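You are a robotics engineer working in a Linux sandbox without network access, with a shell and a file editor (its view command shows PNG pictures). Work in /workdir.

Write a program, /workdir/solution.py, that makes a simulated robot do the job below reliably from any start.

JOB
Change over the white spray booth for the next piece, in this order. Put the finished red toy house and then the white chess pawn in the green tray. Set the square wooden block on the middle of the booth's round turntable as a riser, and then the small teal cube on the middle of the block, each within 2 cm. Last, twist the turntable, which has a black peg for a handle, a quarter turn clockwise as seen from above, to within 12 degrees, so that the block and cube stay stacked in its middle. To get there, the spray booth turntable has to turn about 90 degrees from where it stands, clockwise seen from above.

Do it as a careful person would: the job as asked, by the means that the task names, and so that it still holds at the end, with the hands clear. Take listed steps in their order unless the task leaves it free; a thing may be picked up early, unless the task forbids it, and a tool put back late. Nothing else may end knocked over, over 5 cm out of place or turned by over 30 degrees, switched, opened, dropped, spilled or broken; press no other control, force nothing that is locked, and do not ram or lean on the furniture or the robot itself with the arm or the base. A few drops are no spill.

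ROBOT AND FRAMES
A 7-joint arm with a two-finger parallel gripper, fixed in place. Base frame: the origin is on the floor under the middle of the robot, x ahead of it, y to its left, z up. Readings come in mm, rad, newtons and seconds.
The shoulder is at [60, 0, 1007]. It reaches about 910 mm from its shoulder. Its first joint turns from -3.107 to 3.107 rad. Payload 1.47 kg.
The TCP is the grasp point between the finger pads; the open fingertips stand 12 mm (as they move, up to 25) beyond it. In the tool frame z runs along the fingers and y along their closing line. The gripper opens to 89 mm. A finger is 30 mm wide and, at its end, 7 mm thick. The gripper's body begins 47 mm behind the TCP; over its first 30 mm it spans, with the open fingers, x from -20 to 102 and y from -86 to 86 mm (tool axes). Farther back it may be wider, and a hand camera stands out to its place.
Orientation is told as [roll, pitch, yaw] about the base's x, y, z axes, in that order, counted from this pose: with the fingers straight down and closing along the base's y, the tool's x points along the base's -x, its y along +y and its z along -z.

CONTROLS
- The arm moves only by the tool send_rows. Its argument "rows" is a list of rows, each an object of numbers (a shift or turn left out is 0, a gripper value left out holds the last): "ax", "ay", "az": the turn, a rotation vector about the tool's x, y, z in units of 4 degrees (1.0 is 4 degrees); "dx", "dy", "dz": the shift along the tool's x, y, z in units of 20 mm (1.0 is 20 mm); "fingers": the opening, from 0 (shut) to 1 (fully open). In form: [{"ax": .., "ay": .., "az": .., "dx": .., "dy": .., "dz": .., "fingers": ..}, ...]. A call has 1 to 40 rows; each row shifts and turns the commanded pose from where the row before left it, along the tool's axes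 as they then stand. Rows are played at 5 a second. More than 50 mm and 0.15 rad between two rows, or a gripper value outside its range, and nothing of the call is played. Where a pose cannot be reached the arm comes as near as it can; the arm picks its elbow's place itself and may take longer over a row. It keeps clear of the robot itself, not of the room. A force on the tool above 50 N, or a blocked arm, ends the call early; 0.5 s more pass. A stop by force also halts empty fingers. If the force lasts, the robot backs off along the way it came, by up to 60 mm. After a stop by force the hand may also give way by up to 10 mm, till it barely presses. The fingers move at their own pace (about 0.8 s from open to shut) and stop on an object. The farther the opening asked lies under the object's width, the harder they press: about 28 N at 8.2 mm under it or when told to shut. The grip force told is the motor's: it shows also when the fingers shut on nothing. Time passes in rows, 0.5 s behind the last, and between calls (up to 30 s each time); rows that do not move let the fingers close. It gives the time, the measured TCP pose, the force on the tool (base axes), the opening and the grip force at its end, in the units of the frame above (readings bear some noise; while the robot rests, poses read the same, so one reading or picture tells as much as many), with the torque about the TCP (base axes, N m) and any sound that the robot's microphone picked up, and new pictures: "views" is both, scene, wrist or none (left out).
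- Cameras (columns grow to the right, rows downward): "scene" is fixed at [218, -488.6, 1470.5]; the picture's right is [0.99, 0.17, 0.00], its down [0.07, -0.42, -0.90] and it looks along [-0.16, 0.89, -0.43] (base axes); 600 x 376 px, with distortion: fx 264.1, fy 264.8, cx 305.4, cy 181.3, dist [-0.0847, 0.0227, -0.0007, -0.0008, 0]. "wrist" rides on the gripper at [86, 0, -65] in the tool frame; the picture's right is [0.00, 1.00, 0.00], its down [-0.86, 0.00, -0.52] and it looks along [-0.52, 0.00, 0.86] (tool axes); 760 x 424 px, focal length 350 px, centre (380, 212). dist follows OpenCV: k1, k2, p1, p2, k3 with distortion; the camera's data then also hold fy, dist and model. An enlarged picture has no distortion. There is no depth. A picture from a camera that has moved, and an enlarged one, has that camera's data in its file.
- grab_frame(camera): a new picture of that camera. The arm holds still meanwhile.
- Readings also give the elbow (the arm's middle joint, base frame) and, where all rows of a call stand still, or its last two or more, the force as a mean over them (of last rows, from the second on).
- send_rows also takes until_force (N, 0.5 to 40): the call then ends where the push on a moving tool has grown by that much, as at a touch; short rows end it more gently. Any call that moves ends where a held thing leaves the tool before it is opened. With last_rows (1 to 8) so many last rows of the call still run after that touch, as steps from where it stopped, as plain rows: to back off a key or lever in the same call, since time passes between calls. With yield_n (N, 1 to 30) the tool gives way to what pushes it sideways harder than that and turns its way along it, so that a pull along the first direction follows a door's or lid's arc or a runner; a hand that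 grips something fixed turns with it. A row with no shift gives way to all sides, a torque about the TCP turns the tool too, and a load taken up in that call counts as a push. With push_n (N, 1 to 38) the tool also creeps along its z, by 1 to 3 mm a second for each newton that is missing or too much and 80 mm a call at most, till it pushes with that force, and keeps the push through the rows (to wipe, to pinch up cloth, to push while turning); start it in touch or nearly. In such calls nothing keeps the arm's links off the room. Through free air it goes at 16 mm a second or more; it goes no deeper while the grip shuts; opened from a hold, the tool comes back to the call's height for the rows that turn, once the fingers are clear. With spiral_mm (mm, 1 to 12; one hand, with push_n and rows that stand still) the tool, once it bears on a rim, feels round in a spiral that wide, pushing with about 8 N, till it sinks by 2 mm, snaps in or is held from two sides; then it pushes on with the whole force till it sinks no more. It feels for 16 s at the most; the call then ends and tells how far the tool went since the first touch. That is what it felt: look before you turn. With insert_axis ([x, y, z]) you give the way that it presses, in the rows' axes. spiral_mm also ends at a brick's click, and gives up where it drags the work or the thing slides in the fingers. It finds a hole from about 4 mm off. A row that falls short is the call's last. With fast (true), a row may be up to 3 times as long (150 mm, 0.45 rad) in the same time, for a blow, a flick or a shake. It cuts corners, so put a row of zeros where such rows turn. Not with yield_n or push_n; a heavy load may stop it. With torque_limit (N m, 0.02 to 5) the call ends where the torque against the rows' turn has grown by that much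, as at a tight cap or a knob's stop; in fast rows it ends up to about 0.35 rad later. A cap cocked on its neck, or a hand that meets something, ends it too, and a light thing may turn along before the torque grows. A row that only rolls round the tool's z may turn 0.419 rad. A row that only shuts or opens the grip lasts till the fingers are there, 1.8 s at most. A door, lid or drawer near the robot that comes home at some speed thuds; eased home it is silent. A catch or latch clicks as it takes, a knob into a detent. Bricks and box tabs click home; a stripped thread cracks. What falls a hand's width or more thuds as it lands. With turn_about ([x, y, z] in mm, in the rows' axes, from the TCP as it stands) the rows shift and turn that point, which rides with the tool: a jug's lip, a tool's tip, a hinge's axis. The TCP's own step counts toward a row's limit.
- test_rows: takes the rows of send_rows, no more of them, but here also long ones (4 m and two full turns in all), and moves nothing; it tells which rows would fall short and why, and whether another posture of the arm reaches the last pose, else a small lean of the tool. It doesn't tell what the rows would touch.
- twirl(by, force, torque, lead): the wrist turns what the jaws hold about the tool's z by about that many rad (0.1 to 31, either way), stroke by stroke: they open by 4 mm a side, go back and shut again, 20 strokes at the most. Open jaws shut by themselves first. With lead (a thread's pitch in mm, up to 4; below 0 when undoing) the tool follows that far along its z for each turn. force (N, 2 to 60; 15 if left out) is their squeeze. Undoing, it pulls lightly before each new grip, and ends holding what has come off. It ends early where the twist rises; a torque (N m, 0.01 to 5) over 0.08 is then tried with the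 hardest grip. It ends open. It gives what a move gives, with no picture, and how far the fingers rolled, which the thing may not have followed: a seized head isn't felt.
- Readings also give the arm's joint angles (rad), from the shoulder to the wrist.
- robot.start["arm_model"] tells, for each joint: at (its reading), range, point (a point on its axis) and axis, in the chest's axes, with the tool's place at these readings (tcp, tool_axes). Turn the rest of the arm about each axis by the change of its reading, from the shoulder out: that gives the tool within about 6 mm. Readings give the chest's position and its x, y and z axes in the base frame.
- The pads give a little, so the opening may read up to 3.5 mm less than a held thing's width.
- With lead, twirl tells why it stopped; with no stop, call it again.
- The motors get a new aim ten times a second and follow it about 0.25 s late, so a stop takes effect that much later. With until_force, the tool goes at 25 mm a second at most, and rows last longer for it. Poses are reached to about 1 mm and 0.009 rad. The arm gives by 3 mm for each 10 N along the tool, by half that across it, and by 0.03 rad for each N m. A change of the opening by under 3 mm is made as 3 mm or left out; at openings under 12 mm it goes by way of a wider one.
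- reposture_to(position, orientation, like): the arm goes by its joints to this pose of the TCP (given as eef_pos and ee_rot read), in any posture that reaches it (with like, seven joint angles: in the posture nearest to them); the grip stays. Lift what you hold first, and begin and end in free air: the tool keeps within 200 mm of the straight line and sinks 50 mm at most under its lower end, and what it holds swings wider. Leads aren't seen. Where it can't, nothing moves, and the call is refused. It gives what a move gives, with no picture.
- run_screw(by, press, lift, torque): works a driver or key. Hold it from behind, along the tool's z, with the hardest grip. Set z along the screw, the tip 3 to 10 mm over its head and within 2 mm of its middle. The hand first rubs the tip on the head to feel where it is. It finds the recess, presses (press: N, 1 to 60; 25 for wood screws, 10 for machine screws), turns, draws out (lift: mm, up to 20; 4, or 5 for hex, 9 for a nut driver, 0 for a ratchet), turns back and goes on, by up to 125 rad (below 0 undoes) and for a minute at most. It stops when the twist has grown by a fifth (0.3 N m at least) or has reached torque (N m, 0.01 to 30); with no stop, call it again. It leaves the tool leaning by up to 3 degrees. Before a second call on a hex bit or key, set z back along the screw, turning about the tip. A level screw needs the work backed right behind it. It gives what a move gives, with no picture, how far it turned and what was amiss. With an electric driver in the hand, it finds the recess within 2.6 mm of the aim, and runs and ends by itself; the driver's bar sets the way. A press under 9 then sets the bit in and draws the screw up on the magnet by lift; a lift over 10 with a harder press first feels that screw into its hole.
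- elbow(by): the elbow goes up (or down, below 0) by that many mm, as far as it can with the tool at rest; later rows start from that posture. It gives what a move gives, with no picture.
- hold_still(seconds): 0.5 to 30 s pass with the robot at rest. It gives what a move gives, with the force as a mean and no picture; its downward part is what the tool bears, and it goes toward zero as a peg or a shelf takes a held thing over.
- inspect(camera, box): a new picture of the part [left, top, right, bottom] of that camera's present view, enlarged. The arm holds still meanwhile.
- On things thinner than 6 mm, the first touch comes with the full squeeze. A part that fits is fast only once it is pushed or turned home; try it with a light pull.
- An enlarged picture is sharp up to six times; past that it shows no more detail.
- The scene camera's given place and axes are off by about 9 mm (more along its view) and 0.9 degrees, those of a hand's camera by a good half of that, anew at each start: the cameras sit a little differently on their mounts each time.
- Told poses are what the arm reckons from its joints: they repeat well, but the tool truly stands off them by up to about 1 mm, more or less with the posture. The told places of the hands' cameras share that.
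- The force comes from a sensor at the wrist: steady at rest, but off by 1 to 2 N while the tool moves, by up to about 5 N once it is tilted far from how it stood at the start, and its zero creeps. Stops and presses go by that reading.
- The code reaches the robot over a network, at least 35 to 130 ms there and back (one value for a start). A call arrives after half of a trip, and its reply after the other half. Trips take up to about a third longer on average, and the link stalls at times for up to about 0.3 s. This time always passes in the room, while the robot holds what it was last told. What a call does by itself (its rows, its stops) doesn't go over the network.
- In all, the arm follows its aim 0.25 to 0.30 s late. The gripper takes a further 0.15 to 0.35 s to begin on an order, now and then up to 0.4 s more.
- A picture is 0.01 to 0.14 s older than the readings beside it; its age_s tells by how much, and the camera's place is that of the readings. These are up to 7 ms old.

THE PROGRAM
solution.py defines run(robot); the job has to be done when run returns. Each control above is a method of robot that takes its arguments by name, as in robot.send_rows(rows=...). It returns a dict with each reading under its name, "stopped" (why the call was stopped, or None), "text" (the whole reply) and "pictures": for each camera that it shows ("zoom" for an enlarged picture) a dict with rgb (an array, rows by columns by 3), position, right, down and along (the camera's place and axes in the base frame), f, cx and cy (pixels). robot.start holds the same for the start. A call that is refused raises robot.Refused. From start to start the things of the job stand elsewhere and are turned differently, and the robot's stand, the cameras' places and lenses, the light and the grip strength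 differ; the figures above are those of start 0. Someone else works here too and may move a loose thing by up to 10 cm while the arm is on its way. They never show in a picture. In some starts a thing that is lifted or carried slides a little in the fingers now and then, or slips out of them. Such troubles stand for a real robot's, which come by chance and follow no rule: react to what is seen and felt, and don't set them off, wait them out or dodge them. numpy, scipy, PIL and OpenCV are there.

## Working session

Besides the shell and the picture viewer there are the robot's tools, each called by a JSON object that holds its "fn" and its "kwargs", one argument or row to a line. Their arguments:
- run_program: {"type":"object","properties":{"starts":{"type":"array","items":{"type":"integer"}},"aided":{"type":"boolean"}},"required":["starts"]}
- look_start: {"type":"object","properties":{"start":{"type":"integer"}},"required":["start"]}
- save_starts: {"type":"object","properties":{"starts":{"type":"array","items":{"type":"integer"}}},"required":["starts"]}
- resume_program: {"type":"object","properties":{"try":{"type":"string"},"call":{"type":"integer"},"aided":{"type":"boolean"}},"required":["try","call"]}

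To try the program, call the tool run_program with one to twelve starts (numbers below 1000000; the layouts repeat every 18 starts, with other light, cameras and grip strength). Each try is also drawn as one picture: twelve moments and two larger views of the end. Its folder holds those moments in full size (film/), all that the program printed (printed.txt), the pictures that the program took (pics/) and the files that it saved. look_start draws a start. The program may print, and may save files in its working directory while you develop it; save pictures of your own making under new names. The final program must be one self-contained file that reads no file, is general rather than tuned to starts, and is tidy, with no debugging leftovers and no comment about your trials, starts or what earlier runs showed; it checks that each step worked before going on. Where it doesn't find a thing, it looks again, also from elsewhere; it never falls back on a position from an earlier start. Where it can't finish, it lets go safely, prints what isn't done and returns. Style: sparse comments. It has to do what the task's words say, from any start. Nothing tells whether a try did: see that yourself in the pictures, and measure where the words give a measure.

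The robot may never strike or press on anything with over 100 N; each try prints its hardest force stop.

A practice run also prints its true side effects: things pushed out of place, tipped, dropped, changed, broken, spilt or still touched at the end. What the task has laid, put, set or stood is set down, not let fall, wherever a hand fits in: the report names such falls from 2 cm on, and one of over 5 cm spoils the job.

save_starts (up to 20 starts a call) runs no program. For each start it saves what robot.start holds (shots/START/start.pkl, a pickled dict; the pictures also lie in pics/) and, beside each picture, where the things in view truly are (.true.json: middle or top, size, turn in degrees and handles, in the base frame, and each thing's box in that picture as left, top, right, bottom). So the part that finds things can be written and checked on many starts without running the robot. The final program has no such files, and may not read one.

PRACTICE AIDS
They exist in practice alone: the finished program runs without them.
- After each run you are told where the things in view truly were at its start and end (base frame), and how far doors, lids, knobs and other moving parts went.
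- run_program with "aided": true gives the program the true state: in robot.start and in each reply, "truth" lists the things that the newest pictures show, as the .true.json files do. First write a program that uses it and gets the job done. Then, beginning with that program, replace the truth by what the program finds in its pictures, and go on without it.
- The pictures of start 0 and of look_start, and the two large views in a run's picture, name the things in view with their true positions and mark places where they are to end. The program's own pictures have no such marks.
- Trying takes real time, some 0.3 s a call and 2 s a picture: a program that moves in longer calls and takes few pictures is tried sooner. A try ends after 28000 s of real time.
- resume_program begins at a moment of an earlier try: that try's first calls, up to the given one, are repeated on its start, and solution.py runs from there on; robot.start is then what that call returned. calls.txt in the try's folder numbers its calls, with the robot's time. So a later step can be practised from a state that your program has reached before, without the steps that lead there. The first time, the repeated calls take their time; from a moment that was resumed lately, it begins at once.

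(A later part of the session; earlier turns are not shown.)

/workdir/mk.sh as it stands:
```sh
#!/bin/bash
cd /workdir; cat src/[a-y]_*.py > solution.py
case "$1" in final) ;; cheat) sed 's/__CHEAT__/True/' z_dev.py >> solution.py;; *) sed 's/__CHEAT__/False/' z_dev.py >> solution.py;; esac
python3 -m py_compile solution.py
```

```bash
cd /workdir && cat src/f_job.py; cat src/z_dev.py z_dev.py 2>/dev/null; cat ed.py
```

```text
# ---------------------------------------------------------------- acting

class Setback(Exception):
    """A step did not work this time; the job looks again and has another go."""


class Blocked(Setback):
    pass


class Hand:
    """The robot's calls, and what they last told."""

    def __init__(self, robot):
        self.robot, self.arm, self.grip = robot, ArmModel(robot.start), None
        self.note(robot.start)
        picture = robot.start["pictures"]["wrist"]
        self.camera = ((picture["position"] - self.position) @ self.axes,
                       np.array([picture[key] for key in ("right", "down", "along")]) @ self.axes)

    def note(self, reply):
        self.position, self.joints = np.array(reply["eef_pos"]), np.array(reply["joint angles"])
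        self.axes = Rotation.from_euler("xyz", reply["ee_rot"]).as_matrix() @ FINGERS_DOWN
        self.width, self.stopped = reply["gripper_width"], reply.get("stopped")
        about = self.arm.radial(self.position) - self.joints[6]
        heading = about + wrap(bearing(self.axes[:, 1]) + np.pi / 2 - about)
        self.pose = np.r_[self.position, heading, np.arctan2(self.axes[2, 0], -self.axes[2, 2])]

    def load(self):
        return self.grip.load() if self.grip else None

    def rows(self, poses):
        rows, position, axes = [], self.position, self.axes
        for pose in poses:
            wanted = tool_axes(*pose[3:])
            shift = (pose[:3] - position) @ axes / 20
            turn = Rotation.from_matrix(axes.T @ wanted).as_rotvec() / (4 * DEG)
            rows.append(dict(zip(("dx", "dy", "dz", "ax", "ay", "az"), np.r_[shift, turn].tolist())))
            position, axes = pose[:3], wanted
        return rows

    def reaches(self, corners):
        poses = between(corners, span(corners[1:], corners[:-1]).sum() / 20 + 20)
        return "every row is in reach" in self.robot.test_rows(rows=self.rows(poses))["text"]

    def follow(self, corners, step, **limits):
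        """Moves through the poses in straight lines; False if something stopped the arm."""
        poses = between(np.vstack([self.pose, corners]), step)
        for first in range(0, len(poses), 40):
            self.note(self.robot.send_rows(rows=self.rows(poses[first:first + 40]), **limits))
            if self.stopped or self.dropped():
                return False
        return True

    def fingers(self, opening):
        if abs(opening - self.width) > 3:
            self.note(self.robot.send_rows(rows=[{"fingers": min(opening / OPEN, 1.0)}]))

    def dropped(self):
        return self.grip is not None and self.width < 0.3 * self.grip.width

    def picture(self):
        self.note(self.robot.hold_still(seconds=0.5))
        return self.robot.grab_frame(camera="wrist")["pictures"]["wrist"]

    def parts(self):
        return [part @ self.axes.T + self.position
                for part in finger_parts(self.width) + knuckle_parts(self.width)]


class Job:
    # Places (u, v) from which, taken together, the whole work area is seen.
    STATIONS = ((0, 0), (-230, 170), (-150, 390), (-230, -170), (-230, 0), (60, 150), (60, -150),
                (-230, -350), (-10, 400))

    def __init__(self, robot):
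        self.hand = Hand(robot)
        self.scene = self.planner = self.goal_angle = None
        self.shifts, self.centres, self.overview = [], [], []
        self.seen, self.tumbled = set(), set()
        self.lost = {TABLE, PEG, TRAY, BLOCK, CUBE, HOUSE, PAWN}

    # Moving

    def go(self, goal):
        hand, planner = self.hand, self.planner
        for _ in range(2):
            self.lift_elbow()
            routes = planner.routes(hand.pose, hand.joints, goal, hand.width, hand.load())
            corners = next((corners for corners in routes if hand.reaches(corners)), None)
            if corners is None:
                break
            arrived = hand.follow(corners[1:], 18 if hand.grip else 28)
            self.check_hold()
            if not arrived:
                path = between(corners, 10)
                hand.follow([path[max(np.argmin(span(hand.pose, path)) - 5, 0)]], 10)
                self.check_hold()
                break
            if span(hand.pose, goal) < 8:
                return
        planner.shunned.append(goal)
        raise Blocked("the way was not free")

    def lift_elbow(self):
        """The elbow drifts aside as the arm moves, whereas poses are chosen with it on top."""
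        hand = self.hand
        top, error = hand.arm.solve(hand.pose[None])
        heights = hand.arm.forward(np.vstack([top, hand.joints]))[2][:, 3, 2]
        if heights[0] - heights[1] > 10 and self.planner.arm_cost(top, error)[0] < Planner.UNSAFE:
            hand.note(hand.robot.elbow(by=float(heights[0] - heights[1])))
            self.check_hold()

    def rise(self):
        self.hand.follow([self.planner.above(self.hand.pose)], 10)
        self.check_hold()

    def check_hold(self):
        hand = self.hand
        if hand.dropped():
            thing, hand.grip = hand.grip.thing_at(hand.pose), None
            thing.position[2] = np.nan_to_num(
                self.scene.support(thing.kind, thing.position[None])[0], nan=BENCH_Z)
            self.scene.things[thing.kind] = thing
            self.lost.add(thing.kind)
            self.tumbled.add(thing.kind)
            self.seen.clear()
            hand.fingers(OPEN)
            raise Setback(f"the {thing.kind.name} slipped out")

    # Looking

    def view(self):
        hand = self.hand
        picture = hand.picture()
        if not hand.grip and len(self.shifts) < 4:
            shift, confidence = camera_shift(View(picture), hand.position, hand.axes, hand.width)
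            if confidence > 0.78:
                self.shifts.append(shift)
        view = View(picture, hand.axes @ np.median(self.shifts or [np.zeros(3)], 0))
        view.hide(hand.parts(), 6 if self.shifts else 25)
        if hand.grip:
            view.hide([hand.grip.in_tool(part) @ hand.axes.T + hand.position
                       for part in hand.grip.thing.parts()], 18)
        return view

    def match(self, view, kind, centre, radius, least):
        """The best match near a place, of those that are good enough and well in view."""
        rests = kind.rests if kind in self.tumbled else kind.rests[:1]
        found = search(view, kind, rests, lambda at: self.scene.support(kind, at), disc(centre, radius))
        in_view = 0.6 if kind in (TRAY, TABLE) else 0.85
        return next((thing for thing in found if thing.score > least and thing.share > in_view), None)

    def sight(self, view, kind, least):
        """A thing as this picture shows it, or None: where it was, or else where it has gone."""
        old = self.scene.things.get(kind)
        if kind in self.lost:
            return self.match(view, kind, self.scene.centre(), 620, least)
        if old is None:
            return None
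        same = refine(view, old, (10, 6, 4, 2, 2))
        if same.score < 0.75 or kind in self.tumbled:
            better = self.match(view, kind, old.position, 130, max(least, same.score - 0.02))
            if better:
                return better
        if same.score < 0.5:
            return None
        return same if same.share > (0.55 if kind is TRAY else 0.85) else old

    def observe(self, least=0.7):
        """Takes a picture and brings the scene up to date with it."""
        view, scene = self.view(), self.scene
        self.seen = set()
        if len(self.centres) < 3 and not self.hand.grip:
            table = self.match(view, TABLE, scene.centre(), 10 + 2 * scene.doubt, 0.7 * least)
            if table:
                self.centres.append(table.position)
                table.position = np.mean(self.centres, 0)
                scene.booth, scene.doubt = Booth(*table.position[:2], scene.booth.angle), 0.0
                scene.things[TABLE] = table
                self.lost.discard(TABLE)
        for kind in () if TABLE in self.lost else (PEG, TRAY, BLOCK, CUBE, HOUSE, PAWN):
            thing = self.sight(view, kind, least)
            if thing:
                scene.things[kind] = thing
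                self.lost.discard(kind)
                self.seen.add(kind)
        return view

    def look_at(self, point, distance, used, least):
        hand = self.hand
        for pose in self.planner.viewpoints(point, distance, hand.camera, hand.pose, hand.width,
                                            hand.load(), used):
            used.append(pose)
            try:
                self.go(pose)
            except Blocked:
                continue
            return self.observe(least)
        return None

    def find(self, kind):
        """Looks where the thing was, then from other sides, then everywhere, until it is seen."""
        self.seen.discard(kind)
        old, used = self.scene.things.get(kind), []
        stations = [self.scene.booth.base(u, v, BENCH_Z + 20) for u, v in self.STATIONS]
        looks = [(old.middle(), distance) for distance in (230, 300)] if old else []
        if old:
            stations.sort(key=lambda point: np.linalg.norm(point - old.position))
        for least in (0.7, 0.58):
            for point, distance in looks + [(point, 300) for point in stations]:
                self.look_at(point, distance, used, least)
                if kind in self.seen:
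                    return self.scene.things[kind]
                if len(used) > 1:
                    self.lost.add(kind)
                    self.tumbled.add(kind)
        raise Failed(f"the {kind.name} was not found")

    def survey(self):
        hand = self.hand
        first = View(hand.robot.start["pictures"]["wrist"])
        first.hide(hand.parts(), 25)
        views = [first]
        booth = find_booth(views)
        if booth is None:
            raise Failed("the booth was not found")
        self.scene = Scene(booth)
        self.planner = Planner(hand.arm, self.scene)
        used = []
        for least, (u, v) in itertools.product((0.7, 0.58), self.STATIONS):
            if not self.lost:
                break
            view = self.look_at(self.scene.booth.base(u, v, BENCH_Z + 20), 310, used, least)
            views += [view] if view else []
            booth = find_booth(views) or booth
            known = booth if TABLE in self.lost else self.scene.booth
            self.scene.booth = Booth(known.x, known.y, booth.angle)
        if self.lost:
            raise Failed("not found: " + ", ".join(sorted(kind.name for kind in self.lost)))
        self.goal_angle = self.peg_angle() - np.pi / 2

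    # Judging

    def peg_angle(self):
        return bearing(self.scene.things[PEG].position - self.scene.centre())

    def done(self, kind, within=12.0):
        things = self.scene.things
        thing = things.get(kind)
        if thing is None or kind in self.lost:
            return False
        if kind is PEG:
            return abs(wrap(self.peg_angle() - self.goal_angle)) < within * 0.4 * DEG
        if kind in (HOUSE, PAWN):
            return bool(things[TRAY].covers(thing.position, 8)) and thing.position[2] < BENCH_Z + 15
        if kind is CUBE and not self.done(BLOCK, 18):
            return False
        miss = thing.position - self.destination(kind)[0, :3]
        return thing.rest is kind.rests[0] and np.hypot(*miss[:2]) < within and abs(miss[2]) < 5

    def destination(self, kind):
        """Spots (x, y, z, cost) where a thing may be set down."""
        scene = self.scene
        if kind is BLOCK:
            return np.r_[scene.centre(), 0][None]
        if kind is CUBE:
            block = scene.things[BLOCK]
            return np.r_[block.position[:2], block.top(), 0][None]
        tray = scene.things[TRAY]
        grid = cuboid(np.arange(-60, 61, 20), (-22, 0, 22), [TRAY_FLOOR])
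        spots = grid @ spin(tray.yaw).T + tray.position
        u, v, _ = scene.booth.local(spots).T
        overhang = ramp(np.maximum(BENCH_U - u, v - BENCH_V), -50, -10)
        return np.c_[spots, 3 * overhang + ((np.abs(grid[:, 0]) - 35) / 80) ** 2 + (grid[:, 1] / 60) ** 2]

    # Handling

    def take(self, kind, choose):
        """Hovers over a thing, aims by a last picture, goes down and shuts the fingers on it."""
        hand, scene = self.hand, self.scene
        for _ in range(4):
            grip = choose(self.find(kind) if kind in self.lost else scene.things[kind])
            if grip is None:
                self.find(kind)
                raise Setback(f"no room to take the {kind.name}")
            before = dict(scene.things)
            self.go(self.planner.above(grip.pose))
            self.observe()
            if kind not in self.seen:
                self.find(kind)
                continue
            thing = scene.things[kind]
            turn = wrap(thing.yaw - grip.thing.yaw, min(thing.rest.period, np.pi) or 1e-9)
            moved = max(np.linalg.norm(scene.things[k].position - before[k].position) for k in before)
            if moved < 9 and abs(turn) < 10 * DEG and thing.rest is grip.thing.rest:
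                break
        else:
            raise Setback(f"the {kind.name} was not seen well")
        grip.pose = turned(grip.pose, grip.thing.position, turn)
        grip.pose[:3] += thing.position - grip.thing.position
        grip.thing = thing
        self.lift_elbow()
        hand.fingers(grip.opening)
        if hand.follow([raised(grip.pose, 45), grip.pose], 5, until_force=7):
            hand.fingers(0)
            if -7 < hand.width - grip.width < 5:
                return grip
            hand.fingers(grip.opening)
        self.withdraw()
        self.find(kind)
        raise Setback(f"the {kind.name} was missed")

    def withdraw(self):
        self.rise()
        if not self.hand.stopped:
            self.hand.fingers(OPEN)
        self.observe()

    def pick(self, kind):
        planner, spots = self.planner, self.destination(kind)
        self.hand.grip = self.take(kind, lambda thing: planner.best_grip(
            thing, lambda grip: planner.placing(grip, spots)[0]))
        del self.scene.things[kind]
        self.rise()

    def set_down(self, pose):
        """From above the pose, lowers the held thing until it touches, and lets go."""
        hand = self.hand
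        self.lift_elbow()
        clear = hand.follow([raised(pose, 16)], 4, until_force=5)
        if clear:
            hand.follow([raised(pose, -12)], 1.2, until_force=4)
        self.check_hold()
        if not clear and hand.position[2] > pose[2] + 22:
            self.rise()
            raise Setback("something is in the way")
        grip, hand.grip = hand.grip, None
        self.scene.things[grip.thing.kind] = grip.thing_at(pose)
        hand.fingers(grip.width + 14)
        self.withdraw()

    def place(self, kind):
        hand, scene = self.hand, self.scene
        base = {BLOCK: TABLE, CUBE: BLOCK}.get(kind, TRAY)
        for _ in range(4):
            if kind is CUBE and not self.done(BLOCK, 18):
                raise Setback("the block is off the middle")
            pose = self.planner.placing(hand.grip, self.destination(kind))[1]
            if pose is None:
                raise Setback(f"no room to set the {kind.name} down")
            before = dict(scene.things)
            self.go(self.planner.above(pose))
            self.observe()
            if base is not TABLE and base not in self.seen:
                self.find(base)
                self.go(self.planner.above(pose))
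            if max(np.linalg.norm(scene.things[k].position - before[k].position) for k in before) < 10:
                break
        self.set_down(pose)
        if kind not in self.seen:
            self.find(kind)

    def next_stroke(self):
        """A long turn is made in two strokes, for the wrist's sake."""
        angle = wrap(self.goal_angle - self.peg_angle())
        return angle if abs(angle) < 60 * DEG else angle / 2

    def turn_table(self):
        hand = self.hand
        grip = self.take(PEG, lambda peg: self.planner.stroke(peg, self.next_stroke()))
        angle, peg, start = self.next_stroke(), grip.thing.position, hand.pose
        centre = peg - PEG_ORBIT * unit(peg - self.scene.centre())
        angles = np.linspace(0, angle, int(abs(angle) / (2.5 * DEG)) + 2)[1:]
        hand.follow([turned(start, centre, a) for a in angles], 20)
        angle = hand.pose[3] - start[3]
        for thing in self.scene.things.values():
            if thing.position[2] > TABLE_Z - 1:
                thing.position = turned(np.r_[thing.position, 0, 0], centre, angle)[:3]
                thing.yaw += angle
        hand.fingers(grip.opening)
        self.withdraw()
        self.find(PEG)

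    def work(self):
        self.survey()
        for _ in range(24):
            undone = self.undone()
            try:
                if not undone:
                    for kind in (TRAY, HOUSE, PAWN, PEG, BLOCK, CUBE):
                        if kind not in self.seen:
                            self.find(kind)
                    if not self.undone():
                        return
                elif undone[0] is PEG:
                    self.turn_table()
                else:
                    if not self.hand.grip:
                        self.pick(undone[0])
                    self.place(undone[0])
            except Setback as setback:
                reason = setback
        raise Failed(reason)

    def undone(self):
        return [kind for kind in (HOUSE, PAWN, BLOCK, CUBE, PEG) if not self.done(kind)]


def run(robot):
    job = Job(robot)
    try:
        job.work()
    except Failed as failure:
        print("Not finished:", failure, [kind.name for kind in job.undone()])


# ---- DEV
import time as _time, traceback as _tb
np.set_printoptions(suppress=True, precision=1, linewidth=200)
_NM = {'toy house': HOUSE, 'chess pawn': PAWN, 'wooden block': BLOCK, 'test cube': CUBE, 'green tray': TRAY}
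_G = dict(truth={}, n=0, pics=0)
def _fp(p):
    b = _G['job'].scene.booth
    return f"{b.local(p[:3]).round()} h{np.degrees(p[3]-b.angle):.0f} t{np.degrees(p[4]):.0f}"
class _Robot:
    def __init__(s, r): s._r = r; s.start = r.start; s.Refused = r.Refused; s._t(r.start)
    def _t(s, rep):
        for t in rep.get('truth') or []: _G['truth'][t['name']] = t; _G['fresh'].add(t['name'])
    def __getattr__(s, k):
        f = getattr(s._r, k)
        def g(**a):
            _G['n'] += 1
            if _G['n'] > 330: raise RuntimeError('too many calls')
            rep = f(**a)
            if k == 'grab_frame': _G['fresh'] = set()
            s._t(rep)
            if k == 'grab_frame' or k == 'inspect': _G['pics'] += 1
            if k == 'test_rows' and 'every row is in reach' not in rep['text']: print('   test_rows:', rep['text'][:300])
            if k in ('send_rows', 'elbow'):
                o = {x: y for x, y in a.items() if x != 'rows'}
                print(f"   #{_G['n']} {k} n={len(a.get('rows', []))} {o} t={rep['t']} z={rep['eef_pos'][2]} w={rep['gripper_width']} F={rep['wrist_force']} q={np.round(rep['joint angles'], 2).tolist()}", rep['stopped'] or '')
            return rep
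        return g
def _wrap(cls, name, pre=None, post=None):
    f = getattr(cls, name)
    def g(self, *a, **k):
        if pre: pre(self, *a, **k)
        t = _time.process_time()
        try: r = f(self, *a, **k)
        except Setback as e:
            if not getattr(e, 'told', 0): print('!! SETBACK', name, e); e.told = 1
            raise
        if post: post(self, r, _time.process_time() - t, *a, **k)
        return r
    setattr(cls, name, g)
def _obs(j, r, dt, *a):
    T = _G['truth']; l = f"  pic{_G['pics']} {dt:.1f}s"
    for k in j.seen:
        if CHEAT: l += ' ' + k.name; continue
        t = j.scene.things[k]; l += f" | {k.name}{k.rests.index(t.rest) or ''} {t.score:.2f}{'' if t.share > .95 else f'/{t.share:.1f}'} {j.scene.booth.local(t.position).round().astype(int)}"
        tr = None
        for n, kk in _NM.items():
            if kk is k and n in T: tr = np.array(T[n]['centre'][:2]); yaw = T[n]['yaw']
        if 'spray booth turntable' in T:
            if k is TABLE: tr = np.array(T['spray booth turntable']['pivot'][:2])
            if k is PEG: tr = np.array(T['spray booth turntable']['handles'][0][:2])
        if tr is not None:
            l += f" e{j.scene.booth.local(np.r_[t.position[:2] - tr + [j.scene.booth.x, j.scene.booth.y], 0])[:2]}"
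            if t.rest.period: l += f" {np.degrees(wrap(t.yaw - yaw * DEG, min(np.pi, t.rest.period))):.0f}"
    print(l)
import pickle as _pk, copy as _cp
CHEAT = __CHEAT__
_real_picture = Hand.picture
def _picture(h):
    _G['fresh'] = set()
    pic = _real_picture(h); j = _G['job']
    ser = lambda t: (t.kind.name, t.kind.rests.index(t.rest), t.position.copy(), t.yaw)
    _G['data'].append(dict(n=_G['pics'], pic={k: v for k, v in pic.items() if k != 'rgb'}, position=h.position, axes=h.axes, width=h.width, pose=h.pose,
        held=h.grip and ser(h.grip.thing_at(h.pose)), truth=_cp.deepcopy(_G['truth']), fresh=set(_G['fresh']), booth=j.scene and (j.scene.booth.x, j.scene.booth.y, j.scene.booth.angle),
        things=j.scene and [ser(t) for t in j.scene.things.values()], lost=[k.name for k in j.lost], shifts=list(j.shifts)))
    return pic
Hand.picture = _picture
def _cheat(j, least=0):
    view = j.view(); T = _G['truth']; sc = j.scene; j.seen = set()
    if 'spray booth turntable' in T:
        t = T['spray booth turntable']; sc.booth = Booth(*t['pivot'][:2], sc.booth.angle); sc.doubt = 0.0
        sc.things[TABLE] = Thing(TABLE, TABLE.rests[0], np.array([*t['pivot'][:2], 920.]))
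        if 'spray booth turntable' in _G['fresh']:
            sc.things[PEG] = Thing(PEG, PEG.rests[0], np.array([*t['handles'][0][:2], 930.])); j.seen |= {TABLE, PEG}
    for n, k in _NM.items():
        if n in _G['fresh'] and not (j.hand.grip and j.hand.grip.thing.kind is k):
            t = T[n]; z = t['foot_top_z']
            if t.get('tilt', 0) > 8 and not (k is CUBE and abs(wrap(t['tilt'], 90)) < 8):
                print('!! TIPPED', t); j.tumbled.add(k); m = j.match(view, k, np.array(t['centre']), 16, 0.3)
                if m: sc.things[k] = m; j.seen.add(k)
                continue
            sc.things[k] = Thing(k, k.rests[0], np.array([*t['centre'][:2], z[0]], float), t['yaw'] * DEG); j.seen.add(k)
    j.lost -= j.seen
    return view
if CHEAT: Job.observe = _cheat
_wrap(Job, 'observe', post=_obs)
_wrap(Job, 'go', pre=lambda j, g: print('  go', _fp(g)), post=lambda j, r, dt, g: dt > 2 and print(f'   planned {dt:.1f}s'))
for _n in ('pick', 'place', 'find'): _wrap(Job, _n, pre=lambda j, k, _n=_n: print(_n.upper(), k.name))
_wrap(Job, 'turn_table', pre=lambda j: print('TURN', np.degrees(wrap(j.goal_angle - j.peg_angle()))))
_wrap(Job, 'survey', post=lambda j, r, dt: print('SURVEY', j.scene.booth, np.degrees(j.scene.booth.angle), 'goal', np.degrees(j.goal_angle - j.scene.booth.angle), 'shifts', np.array(j.shifts).tolist().__len__(), np.round(np.median(j.shifts or [np.zeros(3)], 0), 1)))
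_wrap(Job, '__init__', post=lambda j, r, dt, rob: _G.update(job=j))
_wrap(Planner, 'best_grip', post=lambda p, g, dt, *a: g and print(f'  grip {_fp(g.pose)} w{g.width} o{g.opening} cost {g.cost:.2f} {dt:.1f}s'))
_run = run
def run(robot):
    _G.update(truth={}, n=0, pics=0, fresh=set(), data=[])
    import io, contextlib
    buf = io.StringIO()
    try:
        with contextlib.redirect_stdout(buf): _run(_Robot(robot))
    except Exception: buf.write(_tb.format_exc())
    _pk.dump(_G['data'], open('data.pkl', 'wb'))
    open('log.txt', 'w').write(buf.getvalue())
    L = buf.getvalue().splitlines()
    print('; '.join([l[3:70].replace('SETBACK', '') for l in L if l.startswith(('!!', 'Not', 'Traceback'))][:8]))
    print(f"calls {_G['n']} pics {_G['pics']} cpu {_time.process_time():.0f}")
def edit(p,*pairs):
    s=open(p).read()
    for a,b in pairs:
        if isinstance(a,tuple):
            i=s.index(a[0]);j=s.index(a[1],i) if a[1] else len(s);s=s[:i]+b+s[j:];continue
        assert s.count(a)==1,(s.count(a),a); s=s.replace(a,b)
    open(p,'w').write(s)
```

```bash
cd /workdir && ./mk.sh && ls runs | tail -5
```

```text
015_start10
015_start2
015_start3
015_start4
015_start6
```

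{"fn": "run_program", "kwargs": {
  "starts": [5,7,8,13],
  "aided": true
}}

```text
start 5: the program ran to its end; ended at 262 s after 143 calls; force stops 0; side effects: none; picture: runs/016_start5/film.png
truly, at the start (base frame, mm): toy house middle [285.0, 581.0, 952.0], turned -165.0 degrees; green tray middle [-21.0, 754.0, 917.0], turned -98.0 degrees; chess pawn middle [201.0, 472.0, 925.0], turned 128.0 degrees; wooden block middle [56.0, 572.0, 915.0], turned 134.0 degrees; spray booth turntable top top [361.0, 573.0, 930.0], turned -45.0 degrees; test cube middle [108.0, 450.0, 912.0], turned -42.0 degrees; spray booth turntable middle [362.0, 572.0, 923.0], turned to 0.0 degrees (shut 0.0, open 360.0); spray booth fan switch middle [391.0, 292.0, 1327.0], turned to -0.0 degrees (shut 0.0, open 50.0); primer sprayer trigger middle [473.0, 234.0, 1066.0], turned to -0.0 degrees (shut 0.0, open 20.0); primer sprayer middle [494.0, 213.0, 1006.0], turned -45.0 degrees
truly, at the end (base frame, mm): green tray middle [-21.0, 755.0, 917.0], turned -97.0 degrees; wooden block middle [362.0, 574.0, 945.0], turned 1.0 degrees; spray booth turntable top top [361.0, 573.0, 930.0], turned -136.0 degrees; test cube middle [362.0, 574.0, 972.0], turned -179.0 degrees; spray booth turntable middle [360.0, 572.0, 923.0], turned to -91.2 degrees (shut 0.0, open 360.0); primer sprayer trigger middle [473.0, 234.0, 1066.0], turned to -0.0 degrees (shut 0.0, open 20.0); primer sprayer middle [494.0, 213.0, 1006.0], turned -45.0 degrees; spray booth fan switch middle [391.0, 292.0, 1327.0], turned to -0.0 degrees (shut 0.0, open 50.0); primed drawer middle [168.0, 591.0, 719.0], slid to 0.0 (shut 0.0, open 380.0)
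truly, parts that move: spray booth turntable turns from 0 (shut) to 360 (open) degrees: 0 at the start, -91.2 to 0 on the way, -91.2 at the end; spray booth fan switch turns from 0 (shut) to 50 (open) degrees: -0 at the start, -0 to -0 on the way, -0 at the end; primer sprayer trigger turns from 0 (shut) to 20 (open) degrees: -0 at the start, -0 to -0 on the way, -0 at the end; primed drawer slides from 0 (shut) to 380 (open) mm: 0 at the start, 0 to 0 on the way, 0 at the end; moulds drawer slides from 0 (shut) to 380 (open) mm: 0 at the start, 0 to 0 on the way, 0 at the end
 go the way was not free
calls 143 pics 24 cpu 35

start 7: the program ran to its end; ended at 264 s after 148 calls; force stops 0; side effects: none; picture: runs/016_start7/film.png
truly, at the start (base frame, mm): toy house middle [432.0, 498.0, 952.0], turned 125.0 degrees; green tray middle [15.0, 706.0, 917.0], turned 31.0 degrees; chess pawn middle [295.0, 346.0, 925.0], turned -34.0 degrees; wooden block middle [99.0, 577.0, 915.0], turned 38.0 degrees; test cube middle [181.0, 484.0, 912.0], turned -10.0 degrees; spray booth turntable middle [432.0, 572.0, 923.0], turned to 0.0 degrees (shut 0.0, open 360.0); spray booth fan switch middle [462.0, 292.0, 1327.0], turned to -0.0 degrees (shut 0.0, open 50.0); primer sprayer trigger middle [542.0, 235.0, 1066.0], turned to -0.0 degrees (shut 0.0, open 20.0); primer sprayer middle [563.0, 214.0, 1006.0], turned -45.0 degrees
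truly, at the end (base frame, mm): toy house middle [33.0, 717.0, 926.0], turned -179.0 degrees; green tray middle [15.0, 707.0, 917.0], turned 31.0 degrees; wooden block middle [433.0, 572.0, 945.0], turned -93.0 degrees; spray booth turntable top top [431.0, 573.0, 930.0], turned -135.0 degrees; test cube middle [432.0, 572.0, 972.0], turned -3.0 degrees; spray booth turntable middle [431.0, 572.0, 923.0], turned to -89.8 degrees (shut 0.0, open 360.0); primer sprayer trigger middle [542.0, 235.0, 1066.0], turned to -0.0 degrees (shut 0.0, open 20.0); primed drawer middle [239.0, 591.0, 719.0], slid to 0.0 (shut 0.0, open 380.0); spray booth fan switch middle [462.0, 292.0, 1327.0], turned to -0.0 degrees (shut 0.0, open 50.0); primer sprayer middle [563.0, 214.0, 1006.0], turned -45.0 degrees
truly, parts that move: spray booth turntable turns from 0 (shut) to 360 (open) degrees: 0 at the start, -89.8 to 0.6 on the way, -89.8 at the end; spray booth fan switch turns from 0 (shut) to 50 (open) degrees: -0 at the start, -0 to -0 on the way, -0 at the end; primer sprayer trigger turns from 0 (shut) to 20 (open) degrees: -0 at the start, -0 to -0 on the way, -0 at the end; primed drawer slides from 0 (shut) to 380 (open) mm: 0 at the start, 0 to 0 on the way, 0 at the end; moulds drawer slides from 0 (shut) to 380 (open) mm: 0 at the start, 0 to 0 on the way, 0 at the end

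calls 148 pics 26 cpu 33

start 8: the program ran to its end; ended at 296 s after 165 calls; force stops 0; side effects: none; picture: runs/016_start8/film.png
truly, at the start (base frame, mm): toy house middle [713.0, 123.0, 952.0], turned -166.0 degrees; green tray middle [457.0, 528.0, 917.0], turned -160.0 degrees; chess pawn middle [481.0, 259.0, 925.0], turned -50.0 degrees; wooden block middle [404.0, 297.0, 915.0], turned -61.0 degrees; spray booth turntable top top [660.0, 150.0, 930.0], turned -90.0 degrees; test cube middle [395.0, 213.0, 912.0], turned 0.0 degrees; spray booth turntable middle [660.0, 149.0, 923.0], turned to 0.0 degrees (shut 0.0, open 360.0)
truly, at the end (base frame, mm): toy house middle [496.0, 542.0, 926.0], turned -156.0 degrees; green tray middle [457.0, 528.0, 917.0], turned -160.0 degrees; chess pawn middle [419.0, 516.0, 929.0], turned -29.0 degrees; wooden block middle [659.0, 147.0, 945.0], turned 134.0 degrees; spray booth turntable top top [660.0, 150.0, 930.0], turned 180.0 degrees; test cube middle [659.0, 147.0, 972.0], turned -46.0 degrees; spray booth turntable middle [659.0, 150.0, 923.0], turned to -90.3 degrees (shut 0.0, open 360.0); primed drawer middle [537.0, 299.0, 719.0], slid to 0.0 (shut 0.0, open 380.0); primer sprayer trigger middle [500.0, -228.0, 1066.0], turned to -0.0 degrees (shut 0.0, open 20.0); primer sprayer middle [500.0, -258.0, 1006.0], turned -90.0 degrees
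truly, parts that move: spray booth turntable turns from 0 (shut) to 360 (open) degrees: 0 at the start, -90.3 to 0.2 on the way, -90.3 at the end; primer sprayer trigger turns from 0 (shut) to 20 (open) degrees: -0 at the start, -0 to -0 on the way, -0 at the end; primed drawer slides from 0 (shut) to 380 (open) mm: 0 at the start, 0 to 0 on the way, 0 at the end; moulds drawer slides from 0 (shut) to 380 (open) mm: 0 at the start, 0 to 0 on the way, 0 at the end

calls 165 pics 29 cpu 45

start 13: the program ran to its end; ended at 280 s after 152 calls; force stops 0; side effects: none; picture: runs/016_start13/film.png
truly, at the start (base frame, mm): toy house middle [608.0, 205.0, 952.0], turned 180.0 degrees; green tray middle [473.0, 534.0, 917.0], turned -92.0 degrees; chess pawn middle [460.0, -81.0, 925.0], turned 63.0 degrees; wooden block middle [401.0, 361.0, 915.0], turned -116.0 degrees; spray booth turntable top top [660.0, 150.0, 930.0], turned -90.0 degrees; test cube middle [414.0, 233.0, 912.0], turned 39.0 degrees; spray booth turntable middle [660.0, 149.0, 923.0], turned to 0.0 degrees (shut 0.0, open 360.0); spray booth fan switch middle [483.0, -70.0, 1327.0], turned to -0.0 degrees (shut 0.0, open 50.0)
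truly, at the end (base frame, mm): toy house middle [473.0, 571.0, 926.0], turned -150.0 degrees; green tray middle [473.0, 534.0, 917.0], turned -92.0 degrees; chess pawn middle [472.0, 493.0, 929.0], turned 126.0 degrees; wooden block middle [661.0, 154.0, 945.0], turned 135.0 degrees; spray booth turntable top top [660.0, 150.0, 930.0], turned -179.0 degrees; test cube middle [661.0, 155.0, 972.0], turned 45.0 degrees; spray booth turntable middle [659.0, 150.0, 923.0], turned to -89.2 degrees (shut 0.0, open 360.0); spray booth fan switch middle [483.0, -70.0, 1327.0], turned to -0.0 degrees (shut 0.0, open 50.0); primed drawer middle [537.0, 299.0, 719.0], slid to 0.0 (shut 0.0, open 380.0); primer sprayer middle [500.0, -267.0, 1006.0], turned -90.0 degrees
truly, parts that move: spray booth turntable turns from 0 (shut) to 360 (open) degrees: 0 at the start, -89.2 to 0.6 on the way, -89.2 at the end; spray booth fan switch turns from 0 (shut) to 50 (open) degrees: -0 at the start, -0 to -0 on the way, -0 at the end; primed drawer slides from 0 (shut) to 380 (open) mm: 0 at the start, 0 to 0 on the way, 0 at the end; moulds drawer slides from 0 (shut) to 380 (open) mm: 0 at the start, 0 to 0 on the way, 0 at the end

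calls 152 pics 27 cpu 44
```

```bash
cd /workdir && cut -c1-330 runs/016_start5/log.txt | sed 's/ q=\[.*\]//' | head -220; ls runs/016_start5
```

```text
  go [-155.  -29. 1094.] h11 t40
   #2 send_rows n=22 {} t=5.4 z=1094.4 w=88.7 F=[-0.4, 0.3, -0.6] 
  pic1 2.6s | house 0.99 [-49  58 930] e[-0.5  0.8] 1 | peg 0.93 [  0 -91 930] e[-0.1  1.6]
  go [-346.   64. 1094.] h43 t40
   #6 send_rows n=11 {} t=12.2 z=1094.0 w=88.7 F=[-0.3, 0.6, -0.1] 
  pic2 2.7s | block 0.95 [-216  215  900] e[-1.2  1. ] 0 | house 0.99 [-48  58 930] e[-0.5  0.8] 1 | cube 0.98 [-266   92  900] e[-0.5  1.2] 0 | pawn 0.98 [-184   42  900] e[0.1 1.8]
  go [-277.  297. 1094.] h36 t40
   #9 elbow n=0 {'by': 20.621745542678354} t=17.4 z=1094.2 w=88.7 F=[-0.3, 0.4, 0.1] 
   #11 send_rows n=9 {} t=19.9 z=1095.0 w=88.7 F=[-0.4, 0.2, 0.1] 
  pic3 3.3s | block 0.95 [-218  213  900] e[-1.2  1. ] 0 | tray 0.76/0.8 [-142  397  900] e[1.4 1.8] 3
SURVEY Booth(x=np.float64(359.2806406379674), y=np.float64(574.4858179818996), angle=0.7800482310125851) 44.69347145366698 goal -180.12222405746155 shifts 3 [0.3 2.5 4. ]
PICK house
  grip [-52.  51. 962.] h61 t35 w40 o66 cost 0.14 0.2s
  go [ -52.   51. 1024.] h61 t45
   #15 send_rows n=15 {} t=29.5 z=1023.1 w=88.7 F=[-0.2, 0.2, 0.0] 
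  pic4 1.1s | block 0.95 [-219  213  900] e[-1.3  1. ] 0 | house 0.99 [-49  57 930] e[-0.4  0.5] 0
   #18 send_rows n=1 {} t=33.9 z=1023.1 w=66.0 F=[-0.1, 0.5, 0.0] 
   #19 send_rows n=19 {'until_force': 7} t=38.3 z=961.4 w=66.0 F=[-0.5, 0.3, -0.1] 
   #20 send_rows n=1 {} t=40.3 z=961.8 w=40.0 F=[-0.7, 0.4, 0.1] 
   #21 send_rows n=8 {} t=42.5 z=1023.9 w=40.0 F=[-0.3, 0.5, -0.1] 
PLACE house
  go [-180.  367.  997.] h33 t35
   #23 send_rows n=26 {} t=48.6 z=995.7 w=40.0 F=[-0.2, 0.2, 0.5] 
  pic5 0.7s | tray 0.98/0.7 [-145  396  900] e[-0.5  0.5] 0
   #26 send_rows n=12 {'until_force': 5} t=53.5 z=950.9 w=40.0 F=[0.2, 0.4, 0.0] 
   #27 send_rows n=24 {'until_force': 4} t=56.9 z=937.7 w=40.0 F=[-0.3, 0.2, 0.8] stopped in row 14: the force on the tool changed by as much as was asked; the commanded pose now lies on the row's line, as far along as the tool got
   #28 send_rows n=1 {} t=58.5 z=937.7 w=53.9 F=[-0.3, 0.4, 0.2] 
   #29 send_rows n=7 {} t=60.5 z=1000.4 w=53.9 F=[-0.1, 0.3, 0.0] 
   #30 send_rows n=1 {} t=62.0 z=1000.2 w=88.7 F=[-0.3, 0.4, 0.0] 
  pic6 0.8s | house 0.97 [-174  372  903] e[-0.3  0.9] 0 | tray 0.96/0.7 [-145  395  900] e[-0.6  0.3] -0
PICK pawn
  grip [-189.   32.  945.] h60 t40 w20 o46 cost 0.09 0.4s
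  go [-189.   32. 1007.] h60 t40
   #34 send_rows n=16 {} t=68.6 z=1007.7 w=88.7 F=[0.4, 0.8, 0.3] 
  pic7 0.8s | block 0.97 [-218  212  900] e[-0.9  0. ] 1 | cube 0.98 [-267   89  900] e[-0.5  1.2] 0 | pawn 0.99 [-185   39  900] e[-0.5  0.8]
   #37 send_rows n=1 {} t=71.9 z=1007.7 w=46.5 F=[-0.2, 0.1, 0.0] 
   #38 send_rows n=14 {'until_force': 7} t=75.4 z=944.8 w=46.5 F=[-0.6, 0.7, 0.1] 
   #39 send_rows n=1 {} t=77.3 z=945.0 w=19.2 F=[-0.4, 0.6, 0.4] 
   #40 send_rows n=7 {} t=79.4 z=1007.4 w=19.2 F=[-0.3, 0.3, -0.2] 
PLACE pawn
  go [-122.  419. 1010.] h9 t43
   #42 send_rows n=29 {} t=86.1 z=1011.8 w=19.2 F=[0.0, 0.2, -0.1] 
  pic8 0.7s | tray 0.96/0.7 [-145  395  900] e[-0.6  0.3] -0
   #45 send_rows n=13 {'until_force': 5} t=91.2 z=963.2 w=19.2 F=[-0.5, 0.2, -0.3] 
   #46 send_rows n=23 {'until_force': 4} t=95.4 z=949.0 w=19.2 F=[0.1, 0.2, 0.7] stopped in row 18: the force on the tool changed by as much as was asked; the commanded pose now lies on the row's line, as far along as the tool got
   #47 send_rows n=1 {} t=96.6 z=948.9 w=33.5 F=[0.2, 0.5, 0.4] 
   #48 send_rows n=7 {} t=98.6 z=1011.0 w=33.5 F=[0.0, 0.3, 0.0] 
   #49 send_rows n=1 {} t=100.2 z=1011.1 w=88.7 F=[0.0, 0.4, -0.1] 
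  pic9 2.4s | pawn 1.00 [-113  421  903] e[-0.1  1.4]
PICK block
  grip [-218.  205.  929.] h90 t40 w60 o86 cost 0.11 0.1s
  go [-218.  205.  991.] h90 t40
   #53 send_rows n=17 {} t=108.3 z=990.5 w=88.7 F=[-0.2, 0.2, 0.2] 
  pic10 1.9s | block 0.97 [-218  212  900] e[-0.3  0.1] 1 | house 0.97 [-174  372  903] e[-0.3  0.9] 0
   #56 elbow n=0 {'by': 76.38613735293643} t=113.2 z=990.3 w=88.7 F=[0.0, 0.4, 0.4] 
   #57 send_rows n=14 {'until_force': 7} t=116.6 z=928.9 w=88.7 F=[-0.4, 0.2, -0.1] 
   #58 send_rows n=1 {} t=119.0 z=929.8 w=60.1 F=[0.1, 0.0, 0.3] 
   #59 send_rows n=7 {} t=121.0 z=991.1 w=60.1 F=[0.1, 0.3, -0.5] 
PLACE block
  go [  -4.   -5. 1021.] h48 t50
   #61 send_rows n=22 {} t=126.3 z=1023.2 w=60.1 F=[-0.8, 0.4, -0.4] 
  pic11 0.9s
   #64 send_rows n=16 {'until_force': 5} t=132.1 z=975.1 w=60.1 F=[0.0, 0.3, -0.8] 
   #65 send_rows n=24 {'until_force': 4} t=136.0 z=960.1 w=60.1 F=[-0.4, -0.1, 1.1] stopped in row 17: the force on the tool changed by as much as was asked; the commanded pose now lies on the row's line, as far along as the tool got
   #66 send_rows n=1 {} t=137.2 z=960.0 w=74.1 F=[-0.4, 0.3, 0.2] 
   #67 send_rows n=8 {} t=139.5 z=1021.6 w=74.1 F=[0.0, 0.3, 0.1] 
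   #68 send_rows n=1 {} t=140.7 z=1021.6 w=88.7 F=[0.1, 0.4, 0.1] 
  pic12 1.1s | block 1.00 [  0   1 930] e[0.4 0.9] -0
PICK cube
  grip [-277.   89.  931.] h3 t50 w25 o51 cost 0.21 0.2s
  go [-277.   89.  993.] h3 t50
   #72 send_rows n=14 {} t=145.6 z=1021.3 w=88.7 F=[0.0, 0.2, 0.1] stopped in row 1: the arm was blocked; the commanded pose is now the measured one
   #73 send_rows n=1 {} t=146.4 z=1020.6 w=88.7 F=[0.3, 0.6, -0.2] 
!! SETBACK go the way was not free
PICK cube
  grip [-266.   79.  931.] h93 t50 w25 o51 cost 0.25 0.2s
  go [-266.   79.  993.] h93 t50
   #74 elbow n=0 {'by': 90.58997402808427} t=148.7 z=1021.5 w=88.7 F=[0.1, 0.6, -0.4] 
   #76 send_rows n=12 {} t=151.9 z=993.5 w=88.7 F=[0.0, 0.3, 0.1] 
  pic13 1.3s | cube 0.98 [-266   88  900] e[0.1 0.2] 0
   #79 elbow n=0 {'by': 19.2515972211836} t=155.5 z=993.8 w=88.7 F=[-0.3, 0.5, 0.5] 
   #80 send_rows n=1 {} t=157.1 z=993.8 w=50.8 F=[-0.3, 0.6, 0.5] 
   #81 send_rows n=14 {'until_force': 7} t=160.5 z=931.0 w=50.8 F=[0.2, 0.3, 0.1] 
   #82 send_rows n=1 {} t=162.5 z=931.3 w=24.8 F=[-0.5, 0.3, 0.1] 
   #83 send_rows n=7 {} t=164.5 z=993.7 w=24.8 F=[-0.3, 0.5, -0.2] 
PLACE cube
  go [  -7.   -7. 1053.] h48 t60
   #85 send_rows n=21 {} t=169.6 z=1053.1 w=24.8 F=[-0.1, 0.4, -0.5] 
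  pic14 1.1s
FIND block
  go [ -91.  -57. 1016.] h33 t40
   #89 send_rows n=8 {} t=174.1 z=1015.9 w=24.8 F=[0.2, 0.7, -0.1] 
  pic15 0.6s | block 0.99 [ -1   1 930] e[-0.3  1.1] -0 | peg 0.99 [ -1 -90 930] e[-0.5  1.6]
  go [  -7.   -7. 1053.] h48 t60
   #93 send_rows n=8 {} t=178.2 z=1053.1 w=24.8 F=[-0.4, 0.2, -0.2] 
   #94 send_rows n=16 {'until_force': 5} t=182.0 z=1006.2 w=24.8 F=[0.1, 0.8, 0.0] 
   #95 send_rows n=23 {'until_force': 4} t=186.1 z=991.2 w=24.8 F=[-0.2, 0.6, 1.0] stopped in row 17: the force on the tool changed by as much as was asked; the commanded pose now lies on the row's line, as far along as the tool got
   #96 send_rows n=1 {} t=187.3 z=991.3 w=38.8 F=[0.1, 0.6, 0.0] 
   #97 send_rows n=8 {} t=189.6 z=1053.4 w=38.8 F=[-0.2, 0.3, -0.3] 
   #98 send_rows n=1 {} t=191.0 z=1053.4 w=88.7 F=[-0.3, 0.4, -0.4] 
  pic16 1.1s | block 0.99 [ -1   1 930] e[-0.3  1.1] -0 | cube 0.97 [  0   0 960] e[-0.3  1.3] 1
TURN -89.79322035222066
  go [  -7.  -95. 1026.] h30 t45
   #102 send_rows n=5 {} t=195.1 z=1026.3 w=88.7 F=[-0.1, 0.7, -0.3] 
  pic17 0.8s | block 0.94/0.9 [  0   1 930] e[-0.2  0.8] 0 | cube 0.86 [  1   0 960] e[-0.3  0.7] -0 | peg 1.00 [  1 -91 930] e[0.4 1. ]
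   #105 send_rows n=1 {} t=198.4 z=1026.5 w=43.1 F=[-0.4, 0.3, 0.0] 
   #106 send_rows n=19 {'until_force': 7} t=202.9 z=964.6 w=43.1 F=[-0.1, 0.3, 0.2] 
   #107 send_rows n=1 {} t=204.5 z=964.2 w=18.0 F=[0.2, -0.1, -0.1] 
   #108 send_rows n=19 {} t=208.9 z=964.0 w=18.0 F=[3.6, 7.7, -0.5] 
   #109 send_rows n=1 {} t=210.8 z=964.0 w=42.5 F=[0.6, 0.5, -0.2] 
   #110 send_rows n=8 {} t=213.2 z=1026.6 w=42.5 F=[0.1, -0.2, -0.6] 
   #111 send_rows n=1 {} t=215.0 z=1026.9 w=88.7 F=[0.3, 0.0, -0.5] 
  pic18 0.8s | block 0.94/0.9 [  3   1 930] e[0.  1.2] -0 | cube 0.98 [  2   0 960] e[-0.4  0.2] 0 | peg 0.90 [-62 -65 930] e[1.1 0.4]
FIND peg
  go [-170. -123. 1047.] h28 t40
   #115 send_rows n=9 {} t=219.7 z=1046.7 w=88.7 F=[-0.2, 0.4, -0.2] 
  pic19 1.1s | peg 1.00 [-64 -64 930] e[-1.2  0.9]
TURN -45.3222770809266
  go [ -71.  -68. 1026.] h29 t44
   #119 send_rows n=5 {} t=224.0 z=1026.5 w=88.7 F=[0.1, 0.4, 0.0] 
  pic20 0.7s | block 0.93 [  2   0 930] e[-0.8  1. ] -0 | cube 0.98 [  2  -1 960] e[-1.1  0. ] 1 | peg 0.91 [-63 -64 930] e[-0.1  0.9]
   #122 send_rows n=1 {} t=227.4 z=1026.5 w=42.8 F=[0.1, 0.5, -0.1] 
   #123 send_rows n=18 {'until_force': 7} t=231.6 z=964.9 w=42.8 F=[0.1, 0.3, -0.1] 
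   #124 send_rows n=1 {} t=233.1 z=964.8 w=18.0 F=[0.2, -0.2, -0.1] 
   #125 send_rows n=19 {} t=237.5 z=965.0 w=18.0 F=[3.9, 1.9, -0.3] 
   #126 send_rows n=1 {} t=238.9 z=964.8 w=42.8 F=[0.1, 0.4, -0.4] 
   #127 send_rows n=7 {} t=241.0 z=1027.0 w=42.8 F=[0.0, 0.3, 0.0] 
   #128 send_rows n=1 {} t=242.7 z=1027.0 w=88.7 F=[0.1, 0.3, -0.2] 
  pic21 0.6s | block 0.98 [  3  -1 930] e[0.5 1.2] 1 | cube 1.00 [  2  -1 960] e[-0.5  0.8] -0 | peg 0.91 [-89   1 930] e[0.2 1.7]
FIND peg
  go [-173.  -59. 1067.] h36 t30
   #132 send_rows n=9 {} t=247.0 z=1066.9 w=88.7 F=[0.3, 0.3, -0.1] 
  pic22 0.8s | block 0.98 [  3  -1 930] e[0.5 1.2] 1 | peg 1.00 [-91   0 930] e[-1.5  1.2]
FIND tray
  go [-227.  335. 1039.] h36 t30
   #135 elbow n=0 {'by': 27.574630933118897} t=250.2 z=1066.8 w=88.7 F=[0.3, 0.2, -0.4] 
   #137 send_rows n=15 {} t=254.4 z=1039.3 w=88.7 F=[-0.1, -0.1, -0.2] 
  pic23 0.7s | house 0.99 [-174  372  903] e[-1.2  0.6] 0 | pawn 1.00 [-112  421  903] e[0.2 1.4] | tray 0.99/0.7 [-143  397  900] e[-0.6  0.5] -0
FIND peg
  go [-155.  -77. 1046.] h51 t50
   #141 send_rows n=17 {} t=260.6 z=1046.8 w=88.7 F=[0.0, 0.5, -0.3] 
  pic24 0.9s | block 0.90 [  2  -1 930] e[-1.   0.9] 1 | cube 0.99 [  1  -1 960] e[-1.6  0.6] -1 | peg 1.00 [-91   0 930] e[-1.3  1.4]
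calls.txt
data.pkl
film
film.png
log.txt
pics
printed.txt
solution.py
```

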